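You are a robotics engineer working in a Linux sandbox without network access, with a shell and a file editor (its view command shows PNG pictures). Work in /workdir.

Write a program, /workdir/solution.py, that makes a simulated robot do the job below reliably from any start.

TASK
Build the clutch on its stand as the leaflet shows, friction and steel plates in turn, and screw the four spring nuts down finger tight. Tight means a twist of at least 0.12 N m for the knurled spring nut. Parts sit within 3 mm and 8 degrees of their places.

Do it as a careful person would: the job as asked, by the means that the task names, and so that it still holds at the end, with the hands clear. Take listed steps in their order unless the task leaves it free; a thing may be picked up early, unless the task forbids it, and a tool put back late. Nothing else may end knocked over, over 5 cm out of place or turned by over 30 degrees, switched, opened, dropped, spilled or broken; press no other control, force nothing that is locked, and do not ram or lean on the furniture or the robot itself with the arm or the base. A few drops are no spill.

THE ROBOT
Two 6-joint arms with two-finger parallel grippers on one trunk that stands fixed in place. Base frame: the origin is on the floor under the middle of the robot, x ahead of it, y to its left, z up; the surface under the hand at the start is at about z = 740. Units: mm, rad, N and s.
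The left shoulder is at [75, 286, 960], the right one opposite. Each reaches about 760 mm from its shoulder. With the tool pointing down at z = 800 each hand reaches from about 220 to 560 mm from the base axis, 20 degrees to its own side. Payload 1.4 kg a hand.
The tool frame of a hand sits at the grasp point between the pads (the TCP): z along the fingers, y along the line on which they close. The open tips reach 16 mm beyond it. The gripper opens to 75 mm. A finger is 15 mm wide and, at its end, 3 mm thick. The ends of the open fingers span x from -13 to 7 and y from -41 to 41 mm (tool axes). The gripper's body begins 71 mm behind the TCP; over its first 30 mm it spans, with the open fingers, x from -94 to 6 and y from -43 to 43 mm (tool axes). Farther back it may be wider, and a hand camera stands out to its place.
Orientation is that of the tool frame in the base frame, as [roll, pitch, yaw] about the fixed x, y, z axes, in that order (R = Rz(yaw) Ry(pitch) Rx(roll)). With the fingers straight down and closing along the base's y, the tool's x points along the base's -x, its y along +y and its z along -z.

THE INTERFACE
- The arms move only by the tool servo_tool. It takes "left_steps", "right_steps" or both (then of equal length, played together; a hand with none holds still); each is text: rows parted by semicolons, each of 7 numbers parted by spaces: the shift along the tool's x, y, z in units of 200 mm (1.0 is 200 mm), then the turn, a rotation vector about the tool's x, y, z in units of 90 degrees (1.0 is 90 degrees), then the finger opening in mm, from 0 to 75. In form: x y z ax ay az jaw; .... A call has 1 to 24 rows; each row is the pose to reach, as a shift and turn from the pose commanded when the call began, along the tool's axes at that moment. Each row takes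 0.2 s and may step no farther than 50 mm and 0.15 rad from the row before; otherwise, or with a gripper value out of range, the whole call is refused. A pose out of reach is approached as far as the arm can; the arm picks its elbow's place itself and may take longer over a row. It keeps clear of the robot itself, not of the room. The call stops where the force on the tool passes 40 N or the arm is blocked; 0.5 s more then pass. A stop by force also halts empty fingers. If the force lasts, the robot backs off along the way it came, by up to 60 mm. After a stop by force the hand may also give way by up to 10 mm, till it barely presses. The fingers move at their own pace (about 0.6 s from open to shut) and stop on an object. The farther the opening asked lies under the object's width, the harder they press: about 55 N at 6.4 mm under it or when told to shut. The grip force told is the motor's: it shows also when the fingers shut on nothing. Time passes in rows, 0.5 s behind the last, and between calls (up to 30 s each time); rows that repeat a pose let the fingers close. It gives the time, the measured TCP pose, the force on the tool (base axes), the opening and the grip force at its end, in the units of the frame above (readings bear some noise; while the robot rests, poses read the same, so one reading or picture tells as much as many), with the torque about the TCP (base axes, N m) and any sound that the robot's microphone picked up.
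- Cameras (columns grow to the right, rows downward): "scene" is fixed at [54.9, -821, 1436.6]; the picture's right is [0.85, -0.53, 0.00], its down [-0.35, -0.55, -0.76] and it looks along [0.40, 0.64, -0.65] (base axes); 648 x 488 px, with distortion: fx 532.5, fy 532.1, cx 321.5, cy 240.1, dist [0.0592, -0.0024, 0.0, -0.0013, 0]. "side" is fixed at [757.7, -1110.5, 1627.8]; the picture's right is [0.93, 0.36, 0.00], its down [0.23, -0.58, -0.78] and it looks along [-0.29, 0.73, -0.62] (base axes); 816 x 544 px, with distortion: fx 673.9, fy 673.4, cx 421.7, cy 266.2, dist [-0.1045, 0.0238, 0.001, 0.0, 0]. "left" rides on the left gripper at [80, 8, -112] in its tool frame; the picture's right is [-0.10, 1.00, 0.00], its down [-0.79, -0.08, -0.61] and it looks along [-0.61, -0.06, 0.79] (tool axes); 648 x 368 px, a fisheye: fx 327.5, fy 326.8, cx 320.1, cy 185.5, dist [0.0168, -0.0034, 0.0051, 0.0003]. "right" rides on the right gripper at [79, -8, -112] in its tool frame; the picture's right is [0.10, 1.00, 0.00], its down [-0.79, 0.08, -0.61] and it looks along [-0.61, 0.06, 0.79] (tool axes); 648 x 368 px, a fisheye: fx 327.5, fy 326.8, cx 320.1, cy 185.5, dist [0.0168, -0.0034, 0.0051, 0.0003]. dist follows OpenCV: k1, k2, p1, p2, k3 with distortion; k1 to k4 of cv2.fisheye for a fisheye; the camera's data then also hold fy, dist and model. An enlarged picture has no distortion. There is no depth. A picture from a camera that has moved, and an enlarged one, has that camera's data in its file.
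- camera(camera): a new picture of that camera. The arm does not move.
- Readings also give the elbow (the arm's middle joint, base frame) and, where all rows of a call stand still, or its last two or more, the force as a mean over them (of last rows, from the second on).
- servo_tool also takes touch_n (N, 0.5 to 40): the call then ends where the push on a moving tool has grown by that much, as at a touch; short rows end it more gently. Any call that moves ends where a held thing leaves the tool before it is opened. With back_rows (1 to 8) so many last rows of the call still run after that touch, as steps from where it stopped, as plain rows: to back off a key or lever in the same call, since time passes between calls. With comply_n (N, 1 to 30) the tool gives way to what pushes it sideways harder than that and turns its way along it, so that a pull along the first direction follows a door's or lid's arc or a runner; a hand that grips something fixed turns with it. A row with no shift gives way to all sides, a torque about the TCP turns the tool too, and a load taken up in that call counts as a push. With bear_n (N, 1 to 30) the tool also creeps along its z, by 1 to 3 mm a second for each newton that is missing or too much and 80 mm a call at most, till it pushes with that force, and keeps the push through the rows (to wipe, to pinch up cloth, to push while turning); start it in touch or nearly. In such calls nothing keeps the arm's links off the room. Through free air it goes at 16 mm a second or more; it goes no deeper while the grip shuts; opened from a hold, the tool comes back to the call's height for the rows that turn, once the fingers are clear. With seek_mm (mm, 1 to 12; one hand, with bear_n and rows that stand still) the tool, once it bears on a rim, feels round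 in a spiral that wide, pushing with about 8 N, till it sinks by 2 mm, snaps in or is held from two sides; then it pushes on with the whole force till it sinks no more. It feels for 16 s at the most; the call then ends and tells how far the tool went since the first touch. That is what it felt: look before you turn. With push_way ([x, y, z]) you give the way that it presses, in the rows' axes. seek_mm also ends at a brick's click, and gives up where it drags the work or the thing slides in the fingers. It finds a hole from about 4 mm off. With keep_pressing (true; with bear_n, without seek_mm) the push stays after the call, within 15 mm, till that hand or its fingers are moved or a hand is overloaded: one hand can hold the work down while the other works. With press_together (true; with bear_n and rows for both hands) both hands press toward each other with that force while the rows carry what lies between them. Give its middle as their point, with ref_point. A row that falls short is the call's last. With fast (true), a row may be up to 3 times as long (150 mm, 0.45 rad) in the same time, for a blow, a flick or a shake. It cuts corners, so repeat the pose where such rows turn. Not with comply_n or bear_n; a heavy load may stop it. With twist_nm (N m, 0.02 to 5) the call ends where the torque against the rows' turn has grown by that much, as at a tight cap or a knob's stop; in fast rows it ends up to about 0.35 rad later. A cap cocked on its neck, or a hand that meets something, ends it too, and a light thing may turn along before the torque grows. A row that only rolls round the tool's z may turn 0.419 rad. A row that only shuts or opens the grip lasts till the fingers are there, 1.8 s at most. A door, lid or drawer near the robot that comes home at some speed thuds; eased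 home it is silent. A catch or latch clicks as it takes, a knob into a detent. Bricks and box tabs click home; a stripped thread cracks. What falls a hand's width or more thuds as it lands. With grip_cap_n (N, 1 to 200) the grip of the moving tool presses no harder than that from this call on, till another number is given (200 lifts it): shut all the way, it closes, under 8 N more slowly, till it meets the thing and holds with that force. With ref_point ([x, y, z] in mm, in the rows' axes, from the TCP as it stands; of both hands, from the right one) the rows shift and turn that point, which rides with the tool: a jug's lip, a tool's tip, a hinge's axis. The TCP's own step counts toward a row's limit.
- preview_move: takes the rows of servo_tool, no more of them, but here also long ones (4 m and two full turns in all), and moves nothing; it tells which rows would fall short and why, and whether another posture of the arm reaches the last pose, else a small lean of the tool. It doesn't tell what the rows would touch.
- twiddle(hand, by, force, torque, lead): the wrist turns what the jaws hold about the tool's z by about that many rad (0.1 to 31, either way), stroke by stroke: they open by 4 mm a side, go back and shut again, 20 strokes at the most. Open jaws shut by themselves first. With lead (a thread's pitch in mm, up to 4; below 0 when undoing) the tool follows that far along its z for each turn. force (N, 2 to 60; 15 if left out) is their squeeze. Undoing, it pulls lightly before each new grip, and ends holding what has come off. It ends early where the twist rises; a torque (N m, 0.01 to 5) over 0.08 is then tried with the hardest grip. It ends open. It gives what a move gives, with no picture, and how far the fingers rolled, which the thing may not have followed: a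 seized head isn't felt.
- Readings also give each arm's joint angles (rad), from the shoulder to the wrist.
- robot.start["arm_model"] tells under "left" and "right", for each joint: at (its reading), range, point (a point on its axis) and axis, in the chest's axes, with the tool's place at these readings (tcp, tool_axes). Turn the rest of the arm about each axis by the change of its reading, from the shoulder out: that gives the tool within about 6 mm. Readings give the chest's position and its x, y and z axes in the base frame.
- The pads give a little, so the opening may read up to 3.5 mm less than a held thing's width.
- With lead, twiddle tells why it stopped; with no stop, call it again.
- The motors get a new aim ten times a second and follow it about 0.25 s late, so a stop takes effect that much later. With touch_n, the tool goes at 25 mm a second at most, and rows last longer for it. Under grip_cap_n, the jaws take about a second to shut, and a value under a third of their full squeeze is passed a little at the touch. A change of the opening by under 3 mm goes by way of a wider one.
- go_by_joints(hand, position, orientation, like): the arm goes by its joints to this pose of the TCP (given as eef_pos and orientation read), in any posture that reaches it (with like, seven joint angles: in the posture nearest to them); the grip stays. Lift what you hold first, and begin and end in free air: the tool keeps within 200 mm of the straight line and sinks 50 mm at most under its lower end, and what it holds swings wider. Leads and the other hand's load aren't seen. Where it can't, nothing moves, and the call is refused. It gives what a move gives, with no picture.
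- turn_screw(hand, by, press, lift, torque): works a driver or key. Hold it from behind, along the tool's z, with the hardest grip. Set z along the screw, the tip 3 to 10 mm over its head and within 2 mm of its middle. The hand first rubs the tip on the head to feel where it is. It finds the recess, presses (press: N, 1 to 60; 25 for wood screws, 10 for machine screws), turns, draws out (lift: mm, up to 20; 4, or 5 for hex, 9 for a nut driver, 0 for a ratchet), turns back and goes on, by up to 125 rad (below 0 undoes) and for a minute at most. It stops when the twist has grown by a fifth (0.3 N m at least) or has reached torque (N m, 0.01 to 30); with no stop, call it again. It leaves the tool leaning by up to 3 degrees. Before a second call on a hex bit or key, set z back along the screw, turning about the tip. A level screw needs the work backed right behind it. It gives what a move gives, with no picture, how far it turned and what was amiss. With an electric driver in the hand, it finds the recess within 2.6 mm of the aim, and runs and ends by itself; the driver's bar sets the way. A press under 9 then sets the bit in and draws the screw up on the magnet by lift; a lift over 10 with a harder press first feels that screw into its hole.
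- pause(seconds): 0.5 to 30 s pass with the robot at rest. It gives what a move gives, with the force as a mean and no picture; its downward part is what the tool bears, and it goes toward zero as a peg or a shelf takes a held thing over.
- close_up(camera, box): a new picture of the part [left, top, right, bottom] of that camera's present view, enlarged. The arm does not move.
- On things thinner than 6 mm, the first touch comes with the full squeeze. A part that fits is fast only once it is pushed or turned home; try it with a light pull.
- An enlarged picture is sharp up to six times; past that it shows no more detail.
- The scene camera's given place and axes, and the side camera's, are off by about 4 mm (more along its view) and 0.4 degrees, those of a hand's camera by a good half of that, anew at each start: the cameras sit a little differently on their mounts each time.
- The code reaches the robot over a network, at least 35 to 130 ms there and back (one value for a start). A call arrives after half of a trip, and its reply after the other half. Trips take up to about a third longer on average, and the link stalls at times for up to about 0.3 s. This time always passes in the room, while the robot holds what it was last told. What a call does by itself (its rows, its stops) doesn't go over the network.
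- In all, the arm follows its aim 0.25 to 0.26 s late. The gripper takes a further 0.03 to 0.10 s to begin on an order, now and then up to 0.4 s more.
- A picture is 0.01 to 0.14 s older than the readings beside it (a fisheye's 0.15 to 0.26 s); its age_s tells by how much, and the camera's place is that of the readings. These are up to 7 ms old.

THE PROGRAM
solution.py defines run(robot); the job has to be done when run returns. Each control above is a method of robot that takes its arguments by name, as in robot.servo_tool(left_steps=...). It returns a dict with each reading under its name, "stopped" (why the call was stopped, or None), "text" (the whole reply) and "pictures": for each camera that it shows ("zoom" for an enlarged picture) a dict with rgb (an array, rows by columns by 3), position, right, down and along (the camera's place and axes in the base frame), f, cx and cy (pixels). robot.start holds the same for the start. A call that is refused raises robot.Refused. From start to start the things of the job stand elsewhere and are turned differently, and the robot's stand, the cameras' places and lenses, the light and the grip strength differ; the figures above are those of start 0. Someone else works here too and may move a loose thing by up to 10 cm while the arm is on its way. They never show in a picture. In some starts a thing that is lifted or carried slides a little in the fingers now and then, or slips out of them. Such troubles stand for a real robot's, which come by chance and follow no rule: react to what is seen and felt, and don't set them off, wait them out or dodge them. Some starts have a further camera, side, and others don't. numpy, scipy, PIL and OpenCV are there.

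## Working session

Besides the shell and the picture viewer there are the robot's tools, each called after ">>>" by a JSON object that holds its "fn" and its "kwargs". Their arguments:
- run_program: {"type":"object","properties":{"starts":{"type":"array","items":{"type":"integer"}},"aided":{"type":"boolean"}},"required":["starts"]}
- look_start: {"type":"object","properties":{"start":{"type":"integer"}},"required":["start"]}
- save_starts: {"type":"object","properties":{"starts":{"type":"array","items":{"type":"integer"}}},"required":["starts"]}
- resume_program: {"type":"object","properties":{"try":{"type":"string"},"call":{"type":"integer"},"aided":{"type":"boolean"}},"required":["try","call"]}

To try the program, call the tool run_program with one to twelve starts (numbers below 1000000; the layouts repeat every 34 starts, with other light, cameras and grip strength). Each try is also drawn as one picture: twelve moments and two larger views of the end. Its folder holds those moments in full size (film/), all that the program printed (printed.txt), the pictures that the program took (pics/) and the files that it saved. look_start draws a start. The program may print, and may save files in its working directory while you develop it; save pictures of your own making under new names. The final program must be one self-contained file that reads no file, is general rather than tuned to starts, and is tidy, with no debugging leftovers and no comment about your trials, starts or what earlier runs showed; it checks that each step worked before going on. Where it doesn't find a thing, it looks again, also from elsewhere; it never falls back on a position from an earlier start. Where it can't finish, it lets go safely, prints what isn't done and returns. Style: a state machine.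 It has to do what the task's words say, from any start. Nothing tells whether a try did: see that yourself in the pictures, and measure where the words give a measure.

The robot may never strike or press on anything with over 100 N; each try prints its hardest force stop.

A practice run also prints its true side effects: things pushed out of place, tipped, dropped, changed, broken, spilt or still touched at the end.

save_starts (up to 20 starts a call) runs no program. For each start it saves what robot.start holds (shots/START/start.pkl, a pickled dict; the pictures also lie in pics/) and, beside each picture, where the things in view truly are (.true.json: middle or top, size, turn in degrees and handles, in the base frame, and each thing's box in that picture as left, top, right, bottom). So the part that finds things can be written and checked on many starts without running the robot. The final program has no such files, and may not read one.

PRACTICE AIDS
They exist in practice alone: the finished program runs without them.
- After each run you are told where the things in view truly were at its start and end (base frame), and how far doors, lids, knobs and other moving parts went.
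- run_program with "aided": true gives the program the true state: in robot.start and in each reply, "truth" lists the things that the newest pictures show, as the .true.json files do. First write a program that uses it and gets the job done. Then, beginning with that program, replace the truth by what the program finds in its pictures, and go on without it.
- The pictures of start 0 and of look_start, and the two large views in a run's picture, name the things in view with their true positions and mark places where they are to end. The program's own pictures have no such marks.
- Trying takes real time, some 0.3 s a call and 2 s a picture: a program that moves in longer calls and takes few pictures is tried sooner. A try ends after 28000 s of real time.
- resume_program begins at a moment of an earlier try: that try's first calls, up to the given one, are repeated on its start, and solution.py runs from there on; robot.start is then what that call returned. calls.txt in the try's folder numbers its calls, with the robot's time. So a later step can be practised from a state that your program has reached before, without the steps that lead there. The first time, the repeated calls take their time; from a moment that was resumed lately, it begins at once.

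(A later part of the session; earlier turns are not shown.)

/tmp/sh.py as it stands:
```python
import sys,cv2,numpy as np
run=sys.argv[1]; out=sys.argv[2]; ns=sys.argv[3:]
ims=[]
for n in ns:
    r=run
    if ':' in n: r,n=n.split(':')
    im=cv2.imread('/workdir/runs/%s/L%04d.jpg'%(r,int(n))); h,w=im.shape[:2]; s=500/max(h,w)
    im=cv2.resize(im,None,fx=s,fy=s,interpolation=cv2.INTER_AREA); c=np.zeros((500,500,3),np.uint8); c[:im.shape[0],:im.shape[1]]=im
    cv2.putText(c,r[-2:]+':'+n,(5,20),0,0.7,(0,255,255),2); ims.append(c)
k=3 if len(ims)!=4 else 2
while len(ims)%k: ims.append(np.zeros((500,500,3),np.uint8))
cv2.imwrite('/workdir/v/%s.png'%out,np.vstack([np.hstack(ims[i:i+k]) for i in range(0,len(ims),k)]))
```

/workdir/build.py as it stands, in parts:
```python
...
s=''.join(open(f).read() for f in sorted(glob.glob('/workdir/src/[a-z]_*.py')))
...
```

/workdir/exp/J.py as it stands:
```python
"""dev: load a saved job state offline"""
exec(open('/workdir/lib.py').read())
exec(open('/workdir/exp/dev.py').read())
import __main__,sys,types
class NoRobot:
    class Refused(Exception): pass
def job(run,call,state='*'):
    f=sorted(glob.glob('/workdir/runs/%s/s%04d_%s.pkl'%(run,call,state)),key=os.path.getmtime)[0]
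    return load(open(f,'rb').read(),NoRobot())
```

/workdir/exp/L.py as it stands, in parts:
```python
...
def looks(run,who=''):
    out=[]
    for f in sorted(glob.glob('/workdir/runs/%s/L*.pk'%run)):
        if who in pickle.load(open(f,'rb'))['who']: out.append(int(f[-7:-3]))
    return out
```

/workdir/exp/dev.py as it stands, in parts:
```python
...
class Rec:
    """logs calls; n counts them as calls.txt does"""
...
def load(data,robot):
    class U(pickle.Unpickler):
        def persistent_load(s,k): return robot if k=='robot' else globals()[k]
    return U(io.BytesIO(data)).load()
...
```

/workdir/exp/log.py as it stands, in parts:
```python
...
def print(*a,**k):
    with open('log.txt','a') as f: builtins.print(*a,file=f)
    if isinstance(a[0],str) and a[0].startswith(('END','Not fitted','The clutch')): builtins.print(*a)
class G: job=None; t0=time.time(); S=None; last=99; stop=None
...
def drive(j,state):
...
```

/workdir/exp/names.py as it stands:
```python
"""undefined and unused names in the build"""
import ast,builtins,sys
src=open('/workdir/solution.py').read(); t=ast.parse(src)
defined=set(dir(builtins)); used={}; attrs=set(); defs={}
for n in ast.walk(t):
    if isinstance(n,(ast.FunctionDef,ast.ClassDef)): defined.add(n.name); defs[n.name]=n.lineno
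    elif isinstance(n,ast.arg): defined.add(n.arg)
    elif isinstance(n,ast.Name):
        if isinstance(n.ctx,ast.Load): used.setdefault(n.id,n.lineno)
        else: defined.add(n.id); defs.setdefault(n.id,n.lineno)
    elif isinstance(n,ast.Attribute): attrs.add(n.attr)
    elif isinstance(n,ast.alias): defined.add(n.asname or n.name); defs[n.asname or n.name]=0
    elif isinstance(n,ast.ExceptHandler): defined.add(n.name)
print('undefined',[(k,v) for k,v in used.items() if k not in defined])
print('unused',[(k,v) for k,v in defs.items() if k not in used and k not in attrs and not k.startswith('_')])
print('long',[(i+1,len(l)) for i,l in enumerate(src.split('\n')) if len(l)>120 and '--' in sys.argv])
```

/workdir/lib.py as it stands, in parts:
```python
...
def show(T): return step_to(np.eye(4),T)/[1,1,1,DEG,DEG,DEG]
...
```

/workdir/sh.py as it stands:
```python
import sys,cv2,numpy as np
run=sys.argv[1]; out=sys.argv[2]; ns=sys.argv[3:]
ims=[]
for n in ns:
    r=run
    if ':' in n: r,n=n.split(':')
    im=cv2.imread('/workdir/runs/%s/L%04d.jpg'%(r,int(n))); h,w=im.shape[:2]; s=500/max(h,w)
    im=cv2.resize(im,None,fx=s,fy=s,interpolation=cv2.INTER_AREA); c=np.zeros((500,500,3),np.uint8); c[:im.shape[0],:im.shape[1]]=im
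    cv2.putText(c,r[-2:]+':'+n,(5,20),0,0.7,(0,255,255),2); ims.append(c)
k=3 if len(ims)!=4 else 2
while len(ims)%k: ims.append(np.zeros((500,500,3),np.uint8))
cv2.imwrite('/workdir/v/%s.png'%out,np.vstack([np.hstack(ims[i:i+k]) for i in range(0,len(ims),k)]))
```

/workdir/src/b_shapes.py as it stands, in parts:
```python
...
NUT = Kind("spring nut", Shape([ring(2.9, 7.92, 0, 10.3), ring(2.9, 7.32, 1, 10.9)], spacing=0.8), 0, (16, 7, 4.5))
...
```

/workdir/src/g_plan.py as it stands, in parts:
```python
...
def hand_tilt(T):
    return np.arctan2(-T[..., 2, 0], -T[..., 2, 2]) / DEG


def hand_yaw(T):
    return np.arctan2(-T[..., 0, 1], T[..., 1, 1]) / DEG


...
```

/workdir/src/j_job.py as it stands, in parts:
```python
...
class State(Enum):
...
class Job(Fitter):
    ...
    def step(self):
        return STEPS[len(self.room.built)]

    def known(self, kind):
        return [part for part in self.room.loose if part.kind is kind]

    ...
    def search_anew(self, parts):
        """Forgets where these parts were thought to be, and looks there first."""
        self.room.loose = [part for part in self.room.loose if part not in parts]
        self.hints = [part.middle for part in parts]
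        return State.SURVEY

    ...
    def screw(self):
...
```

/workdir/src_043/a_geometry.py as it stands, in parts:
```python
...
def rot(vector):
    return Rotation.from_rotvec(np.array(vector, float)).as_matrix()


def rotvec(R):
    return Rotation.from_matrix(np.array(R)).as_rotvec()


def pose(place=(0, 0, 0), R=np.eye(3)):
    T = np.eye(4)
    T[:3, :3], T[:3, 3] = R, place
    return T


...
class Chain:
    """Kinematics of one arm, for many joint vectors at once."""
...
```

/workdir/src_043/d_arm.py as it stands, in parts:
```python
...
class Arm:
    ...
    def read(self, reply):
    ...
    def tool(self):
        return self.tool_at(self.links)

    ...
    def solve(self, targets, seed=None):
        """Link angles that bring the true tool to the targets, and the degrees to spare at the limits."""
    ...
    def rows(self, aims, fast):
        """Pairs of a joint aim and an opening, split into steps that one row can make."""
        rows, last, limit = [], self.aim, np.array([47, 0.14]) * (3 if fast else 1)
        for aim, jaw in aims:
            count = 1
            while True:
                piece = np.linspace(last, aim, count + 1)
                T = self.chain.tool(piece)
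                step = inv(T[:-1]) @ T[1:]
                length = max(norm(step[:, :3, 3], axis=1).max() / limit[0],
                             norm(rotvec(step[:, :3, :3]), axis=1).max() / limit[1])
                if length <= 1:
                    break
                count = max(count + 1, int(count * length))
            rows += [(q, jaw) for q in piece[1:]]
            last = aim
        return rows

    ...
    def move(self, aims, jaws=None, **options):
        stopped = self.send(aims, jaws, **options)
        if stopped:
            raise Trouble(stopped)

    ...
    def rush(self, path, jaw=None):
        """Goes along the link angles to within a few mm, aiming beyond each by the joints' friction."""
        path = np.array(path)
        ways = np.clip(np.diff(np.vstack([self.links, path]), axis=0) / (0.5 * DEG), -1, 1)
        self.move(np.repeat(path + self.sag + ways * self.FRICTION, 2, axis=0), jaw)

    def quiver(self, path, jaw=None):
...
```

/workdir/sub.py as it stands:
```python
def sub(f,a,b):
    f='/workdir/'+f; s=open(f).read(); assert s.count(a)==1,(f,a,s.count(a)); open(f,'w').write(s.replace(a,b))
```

```bash
cd /workdir && ./lg 043_start35 536 548 170; ./lg 043_start35 455 500 170;  ./lg 043_start42 362 420 150; grep -h "^539\|^ *539\|^ *540" runs/043_start35/calls.txt | cut -c1-400
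```

```text
 L536 enter<fit m=0.33 n=1441 [-0.4 -0.3 -0.3 -0. 0. -0. ] held [0.4 -0.2 51.5] TRUE [0. -1. 52.] y-20 t0
 let go at [0.4 -0.2 51.5] tilt 0 [-0.7 -0.4 -1.1]
[538] t918 w1501 #10 CHECK
 L540 see_site<check m=0.08 n=2176 [5.9 5.7 5.1 0.2 0.3 -0. ]
 L540 see_site<check m=0.19 n=2172 [14.7 8.3 27.1 0.2 0.3 -0.7]
 L540 see_site<check m=0.08 n=2176 [5.9 5.7 5.1 0.2 0.3 -0. ]
Check: the clutch is not to be seen
[540] t920 w1506 #10 RECOVER
[540] t920 w1506 #10 CHECK
 L542 see_site<check m=0.38 n=2282 [4.7 3.6 3.5 -0.1 -0.4 0. ]
 mate basket [0.4 0.1 -15.4] [0. 0. 9.5] y-105 t0 hub [0.3 -0.3 -0.4] [0. 0. 19.8] y-90 t0
 L542 placed m=0.53 n=410 [0.1 0.3 0.1 0.3 0.4 -0. ] TRUE [1. 0. 47.] y-20 t0
[542] t922 w1512 #11 LOOK right spring[-99. -29. -6.] t0 y-0 m0.72 r27 yaw 30 tilt 30 w15 TRUE [-99. -29. -16.] y-80 t0
 L544 look<advance m=0.29 n=642 [-1.8 -0.7 -1.1 -0. 0. -0.2]
 L544 found spring[-99. -29. -5.] t0 y176 m0.63; lifter_pin[-88. -65. -6.] t0 y-3 m0.59
[544] t927 w1522 #11 PICK right spring[-99. -29. -5.] t0 y176 m0.63 r27 yaw 30 tilt 30 w15 TRUE [-99. -29. -16.] y-80 t0
 L547 seen spring[-100. -27. -4.] t1 y116 m0.61 [-1. 1.6 1.1]
 L456 line_up<enter m=0.34 n=899 [-0.7 1.5 -0.3 0. 0.1 0. ] held [-1.8 -0.9 75.1] TRUE [-1. -1. 74.5] y-90 t1
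 L458 line_up<enter m=0.34 n=904 [0.9 -0.8 0.1 0. 0. 0. ] held [-0.2 0.1 75.1] TRUE [0. 0. 74.5] y-90 t0
 lined up [0.3 -0.2 71.8] [-0.5 0.2 3.3 0.1 -0.3 -0.1]
 sink left 1.0 [-0.3 0.2 -0.4]
 lower left [-0.8 -0.2 1.6] [0.2 -0.1 -0.3]
 L465 enter<fit m=0.34 n=934 [-0.4 -0.7 -1. -0. -0.1 -0. ] held [0. 0.1 57.7] TRUE [1. 0. 57.5] y-90 t1
 let go at [0. 0.1 57.7] tilt 0 [0. -0.7 -0.9]
[467] t789 w1274 #9 CHECK
 L469 see_site<check m=0.35 n=1944 [-1. 1.1 1.3 0.3 0.1 0.1]
 mate basket [0.2 0.1 -15.3] [0. 0. 9.5] y-105 t0 hub [0.5 -0.3 -0. ] [0. 0. 19.8] y-90 t0
 L469 placed m=0.43 n=561 [-0.4 0.2 0.1 -0.1 -0. -0.1] TRUE [1. 0. 34.5] y-90 t0
[469] t792 w1284 #10 LOOK right release_bearing[46. -96. -13.] t0 y0 m0.64 r27 yaw 30 tilt 38 w28 TRUE [45. -96. -16.] y-35 t0
 L471 look<advance m=0.34 n=657 [0.3 0.9 -2.9 0.2 0.9 0.3]
 L471 found release_bearing[46. -94. -13.] t0 y-4 m0.73
[471] t798 w1295 #10 PICK right release_bearing[46. -94. -13.] t0 y-4 m0.73 r25 yaw 30 tilt 45 w28 TRUE [45. -96. -16.] y-35 t0
 L474 seen None None
Pick: the release bearing is not where it was
[474] t805 w1309 #10 RECOVER
[475] t809 w1317 #10 LOOK right release_bearing[46. -94. -13.] t0 y-4 m0.73 r25 yaw 60 tilt 45 w28
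 L477 look<advance m=0.10 n=654 [17.2 0.9 0.3 0. 0.1 0.2]
 L477 found release_bearing[59. -144. -1.] t90 y27 m0.49
[477] t812 w1327 #10 PICK right release_bearing[59. -144. -1.] t90 y27 m0.49 r19 yaw 27 tilt 45 w28 stage
 L480 seen release_bearing[95. -140. -3.] t27 y-3 m0.34 [36.8 4.5 -2. ]
[481] t824 w1337 #10 PICK right release_bearing[95. -140. -3.] t27 y-3 m0.49 r19 yaw -3 tilt 45 w28 stage
 L484 seen release_bearing[107. -132. 2.] t27 y-3 m0.58 [11.5 8. 4.6]
 L487 seen None None
Pick: the release bearing is not where it was
[487] t836 w1349 #10 RECOVER
[488] t839 w1354 #10 LOOK right release_bearing[95. -140. -3.] t27 y-3 m0.49 r16 yaw -3 tilt 50 w28 stage
 L490 look<advance m=0.53 n=53 [-0.8 0. -0.1 0. 0. -0.1]
 L490 found
[490] t843 w1358 #10 SURVEY
[492] t845 w1368 #10 LOOK right release_bearing[28. -157. -13.] t0 y3 m0.74 r26 yaw 15 tilt 38 w28 TRUE [27. -157. -16.] y-41 t0
 L494 look<advance m=0.48 n=64 [17.1 -0.9 4. 0.3 -0.1 -2.4]
 L494 found release_bearing[4. -159. -12.] t0 y-4 m0.68
[494] t850 w1377 #10 PICK right release_bearing[4. -159. -12.] t0 y-4 m0.68 r25 yaw 15 tilt 38 w28 TRUE [27. -157. -16.] y-41 t0
 L497 seen release_bearing[10. -158. -17.] t0 y-4 m0.70 [6. 0.3 -4.5]
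 L500 seen release_bearing[3. -158. -13.] t0 y-4 m0.65 [-0.8 1.1 -0.2]
 sink left 0.1 [-1.2 -1. 1.3]
[363] t559 w982 #4 CHECK
 L365 see_site<check m=0.32 n=1946 [1.1 -0.5 1.3 0. 0.2 0. ]
 mate basket [0.2 -0. 29.3] [1. -1. 9.5] y-106 t0 hub [-0.2 -0.1 89.9] [0. -1. 19.8] y0 t0
 L365 placed m=0.43 n=331 [-0.1 -0.2 0.6 0.2 -0.3 -0.5] TRUE [1. -1. 22.5] y164 t0
[365] t562 w988 #5 LOOK right steel_plate[-145. -360. -7.] t0 y-0 m0.68 r27 yaw -75 tilt 15 w13 TRUE [-143. -360. -9.] y-90 t0
 L367 look<advance m=0.39 n=358 [-1.7 -1.3 2. -0. 0.5 -0. ]
 L367 found steel_plate[-145. -359. -8.] t0 y0 m0.60
[367] t568 w995 #5 PICK right steel_plate[-145. -359. -8.] t0 y0 m0.60 r27 yaw -75 tilt 15 w13 TRUE [-143. -360. -9.] y-90 t0
 L370 part m=0.55 n=472 [-1.6 -1.1 -0.2]
 L372 part m=0.57 n=407 [-0.5 0.4 0.6]
 sink left -1.3 [-0.3 0.1 0. ]
 [377] stopped: stopped in row 2 (right hand): the held thing left the tool; the commanded pose is now the measured one
Pick: stopped in row 2 (right hand): the held thing left the tool; the commanded pose is now the measured one
[377] t584 w1014 #5 RECOVER
 let go at [-144.1 -360.7 40.8] tilt 1 [-0.4 0.2 1.1]
[380] t588 w1016 #5 SURVEY
[382] t590 w1021 #5 LOOK right steel_plate[13. -360. -6.] t0 y-0 m0.67 r27 yaw -75 tilt 15 w13 TRUE [13. -360. -9.] y-90 t0
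 L384 look<advance m=0.39 n=335 [-2.6 -4.8 1.4 -0.4 -0.2 0.1]
 L384 found steel_plate[14. -359. -6.] t0 y-0 m0.59
[384] t594 w1027 #5 PICK right steel_plate[14. -359. -6.] t0 y-0 m0.59 r27 yaw -75 tilt 15 w13 TRUE [13. -360. -9.] y-90 t0
 L387 part m=0.56 n=472 [-1.4 0.9 -0.1]
 L390 part m=0.59 n=404 [-1. 0.3 0.2]
 sink left -1.4 [-0.5 0.6 0.1]
 [395] stopped: stopped in row 1 (right hand): the held thing left the tool; the commanded pose is now the measured one
Pick: stopped in row 1 (right hand): the held thing left the tool; the commanded pose is now the measured one
[395] t612 w1043 #5 RECOVER
 let go at [14.3 -360.1 38.2] tilt 0 [0.2 -0.1 -0.2]
[398] t616 w1046 #5 SURVEY
[400] t618 w1052 #5 LOOK right steel_plate[-152. -360. -5.] t0 y-2 m0.65 r27 yaw -107 tilt 15 w13 TRUE [-150. -362. -9.] y-92 t0
 L402 look<advance m=0.40 n=317 [-1.6 -2. 2.1 -0.1 0.4 -0.4]
 L402 found steel_plate[-153. -361. -8.] t0 y-2 m0.57
[402] t622 w1059 #5 PICK right steel_plate[-153. -361. -8.] t0 y-2 m0.57 r27 yaw -107 tilt 15 w13 TRUE [-150. -362. -9.] y-92 t0
 L405 part m=0.52 n=471 [-1.5 0.2 -0.3]
 L407 part m=0.54 n=405 [-0.6 0.7 0.6]
 sink left 0.6 [0.3 0.6 0.7]
 [412] stopped: stopped in row 1 (right hand): the held thing left the tool; the commanded pose is now the measured one
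Pick: stopped in row 1 (right hand): the held thing left the tool; the commanded pose is now the measured one
[412] t638 w1076 #5 RECOVER
 let go at [-150.2 -364.4 41. ] tilt 1 [0.1 0.5 -1.3]
[415] t643 w1080 #5 SURVEY
[417] t645 w1086 #5 LOOK right steel_plate[10. -357. -7.] t0 y1 m0.67 r27 yaw -104 tilt 15 w13 TRUE [9. -357. -9.] y-89 t0
 L419 look<advance m=0.38 n=369 [-3.4 -4.2 2.4 0.2 -0.4 0.2]
 L419 found steel_plate[10. -357. -8.] t0 y0 m0.55
[419] t648 w1091 #5 PICK right steel_plate[10. -357. -8.] t0 y0 m0.55 r27 yaw -105 tilt 15 w13 TRUE [9. -357. -9.] y-89 t0
539 919.9 s servo_tool
540 920.0 s close_up
```

```bash
cd /workdir && ls runs/043_start35/pics | wc -l; ls runs/043_start35/pics | sed -n 1,6p; sed -n 535,544p runs/043_start35/calls.txt; python3 - <<'E'
exec(open('/workdir/exp/L.py').read())
for n in (540,542,639,641,477,494):
    d=pickle.load(open('/workdir/runs/043_start35/L%04d.pk'%n,'rb')); print(n,show(inv(d['frame'])@d['eye']),hand_tilt(d['tool']),hand_yaw(d['tool']))
E
python3 sh.py 043_start35 b35 540 542 639 641 477 494
```

```text
490
000_left.json
000_left.png
000_right.json
000_right.png
000_scene.json
000_scene.png
535 913.5 s servo_tool
536 913.6 s close_up
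537 915.8 s servo_tool
538 918.4 s servo_tool
539 919.9 s servo_tool
540 920.0 s close_up
541 922.0 s servo_tool
542 922.1 s close_up
543 926.8 s servo_tool
544 926.9 s close_up
540 [ 470.96 -135.95  943.85   66.49  111.85   67.54] 25.990258702291026 24.80089437950576
542 [ 467.1  -137.83  939.52   67.51  113.48   65.69] 23.928272202664896 24.69056382948118
639 [ 465.16 -116.9   936.6    64.68  114.51   68.29] 25.244892024642304 27.375599608853488
641 [ 467.92 -115.3   927.86   64.59  114.41   68.15] 25.303929704085945 27.30267559739567
477 [ 530.34 -288.83  888.92   43.86  131.22   78.23] 24.729642913926234 49.36445672605423
494 [ 468.54 -273.37  887.94   75.    104.22   61.61] 25.25238616994211 14.720647771510166
```

View /workdir/v/b35.png

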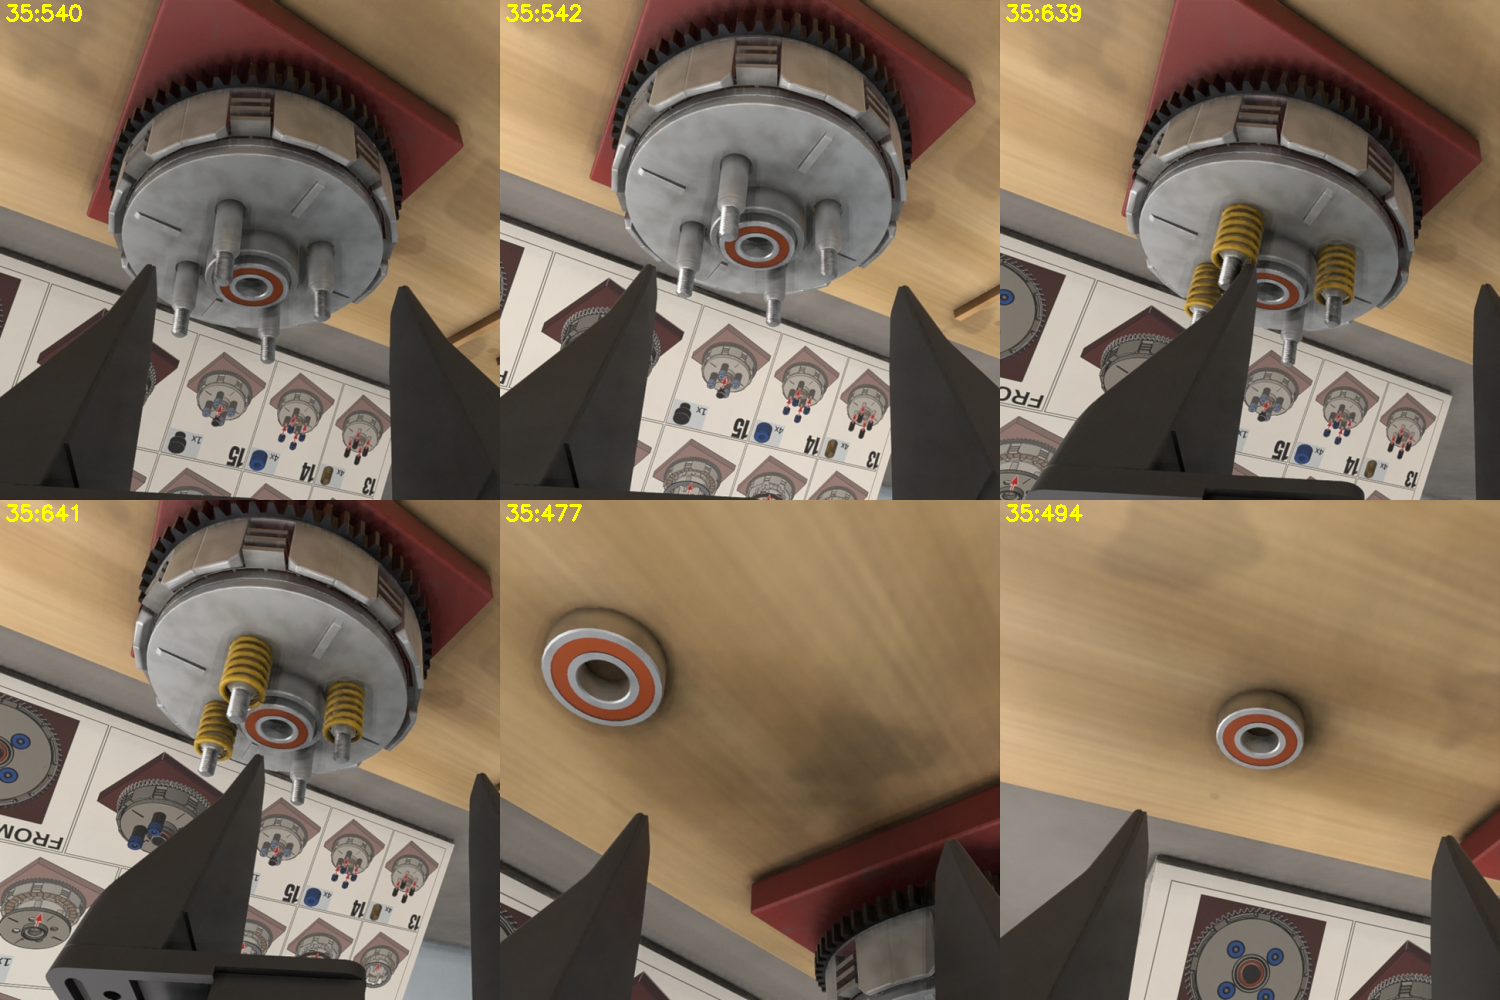

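```bash
cd /workdir && ls runs/043_start35/pics | sed -n 280,300p | tr '\n' ' '; python3 - <<'E'
exec(open('/workdir/exp/L.py').read())
run='043_start35'
js=sorted(glob.glob('/workdir/runs/%s/pics/*zoom.json'%run)); L=looks(run); print(len(js),len(L)); print(open(js[5]).read()[:600])
for f,n in zip(js,L):
    if n in (538,540,542,544,639,641,477,494,469,471):
        d=pickle.load(open('/workdir/runs/%s/L%04d.pk'%(run,n),'rb')); c=json.load(open(f))
        print(n,os.path.basename(f),np.array(c['position'])-(inv(d['frame'])@d['eye'])[:3,3],c.get('age_s'))
E
```

```text
520_zoom.png 523_zoom.json 523_zoom.png 526_zoom.json 526_zoom.png 529_zoom.json 529_zoom.png 534_zoom.json 534_zoom.png 537_zoom.json 537_zoom.png 540_zoom.json 540_zoom.png 542_zoom.json 542_zoom.png 544_zoom.json 544_zoom.png 547_zoom.json 547_zoom.png 550_zoom.json 550_zoom.png 241 241
{"position": [379.5, -11.7, 918.5], "right": [0.1312, 0.9843, -0.1185], "down": [0.4316, 0.0508, 0.9006], "along": [0.8925, -0.1693, -0.4181], "f": 788.3, "cx": 307.3, "cy": 497.4, "age_s": 0.213}
469 518_zoom.json [ 9.57 24.09 -0.44] 0.228
471 520_zoom.json [16.19 25.3  -2.3 ] 0.256
477 526_zoom.json [16.86 27.73 -1.02] 0.24
494 544_zoom.json [17.26 20.57 -2.04] 0.256
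540 592_zoom.json [ 5.94 26.65 -5.05] 0.25
542 594_zoom.json [ 7.8  27.23 -1.92] 0.252
544 596_zoom.json [ 4.68 23.37 -9.86] 0.256
639 694_zoom.json [ 5.74 27.6  -4.4 ] 0.234
641 696_zoom.json [ 6.78 28.1  -1.66] 0.237
```

```bash
cd /workdir && python3 - <<'E'
from sub import sub
sub('src/d_arm.py','''        rows, last, limit = [], self.aim, np.array([47, 0.14]) * (3 if fast else 1)
''','''        rows, last, limit = [], self.aim, np.array([47, 0.14, 0.22]) * (3 if fast else 1)
''')
sub('src/d_arm.py','''                length = max(norm(step[:, :3, 3], axis=1).max() / limit[0],
                             norm(rotvec(step[:, :3, :3]), axis=1).max() / limit[1])
''','''                sizes = norm(step[:, :3, 3], axis=1), norm(rotvec(step[:, :3, :3]), axis=1), abs(aim - last) / count
                length = max(size.max() / most for size, most in zip(sizes, limit))
''')
sub('src/d_arm.py','''        self.move(np.repeat(path + self.sag + ways * self.FRICTION, 2, axis=0), jaw)
''','''        self.move(np.repeat(path + self.sag + ways * self.FRICTION, [2] * (len(path) - 1) + [3], axis=0), jaw)
''')
E
python3 build.py && python3 exp/names.py -- ; cat > /tmp/k.py <<'E'
exec(open('/workdir/exp/J.py').read())
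class Fake(NoRobot):
    def __init__(s): s.n=0
    def servo_tool(s,**kw):
        s.n+=1; arm=J.arm; rows=np.array([[float(x) for x in r.split()] for r in kw[arm.side+'_steps'].split(';')])
        r=rows[-1]; T=arm.chain.tool(arm.aim)@pose(r[:3]*200,rot(r[3:6]*np.pi/2)); q=arm.chain.solve(T[None],arm.aim)[0][0]
        qq=np.zeros(7); qq[Chain.JOINTS]=q; p=arm.side+'_'
        return {p+'orientation':Rotation.from_matrix(T[:3,:3]).as_euler('xyz'),p+'joint angles':qq,p+'eef_pos':T[:3,3],p+'opening':max(r[6],15),p+'gripper_force':10,p+'ft_force':[0,0,0],p+'ft_torque':[0,0,0],'text':'','stopped':'torque' if kw.get('twist_nm') else None}
J=job('043_start35',806,'SCREW'); J.robot=f=Fake()
for a in J.arms: a.robot=f
J.see_site=J.see_clutch=lambda *a:None
Arm.FRICTION=Arm.FRICTION*0
print(J.screw(),f.n,J.tight)
print(J.search_anew(J.known(NUT)),J.hints)
E
python3 /tmp/k.py; cat > exp/x.py <<'E'

def run(robot):
    robot=Rec(robot); G.t0=time.time(); G.stop=lambda j,s: time.time()-G.t0>6000; drive(Job(robot),State.PREPARE)
E
python3 build.py exp/dev.py exp/log.py exp/x.py; rm -rf src_046; cp -r src src_046; nproc
```

```text
undefined []
unused [('prepare', 2203), ('survey', 2254), ('choose', 2287), ('pick', 2328), ('check', 2400), ('screw', 2436), ('recover', 2461), ('finish', 2482)]
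long []
State.CHECK 54 True
State.SURVEY [array([-253.9,  228.5,  -20.4]), array([-84. ,  78.2, -10.7]), array([-17.6,  19.6,  67.5])]
2
```

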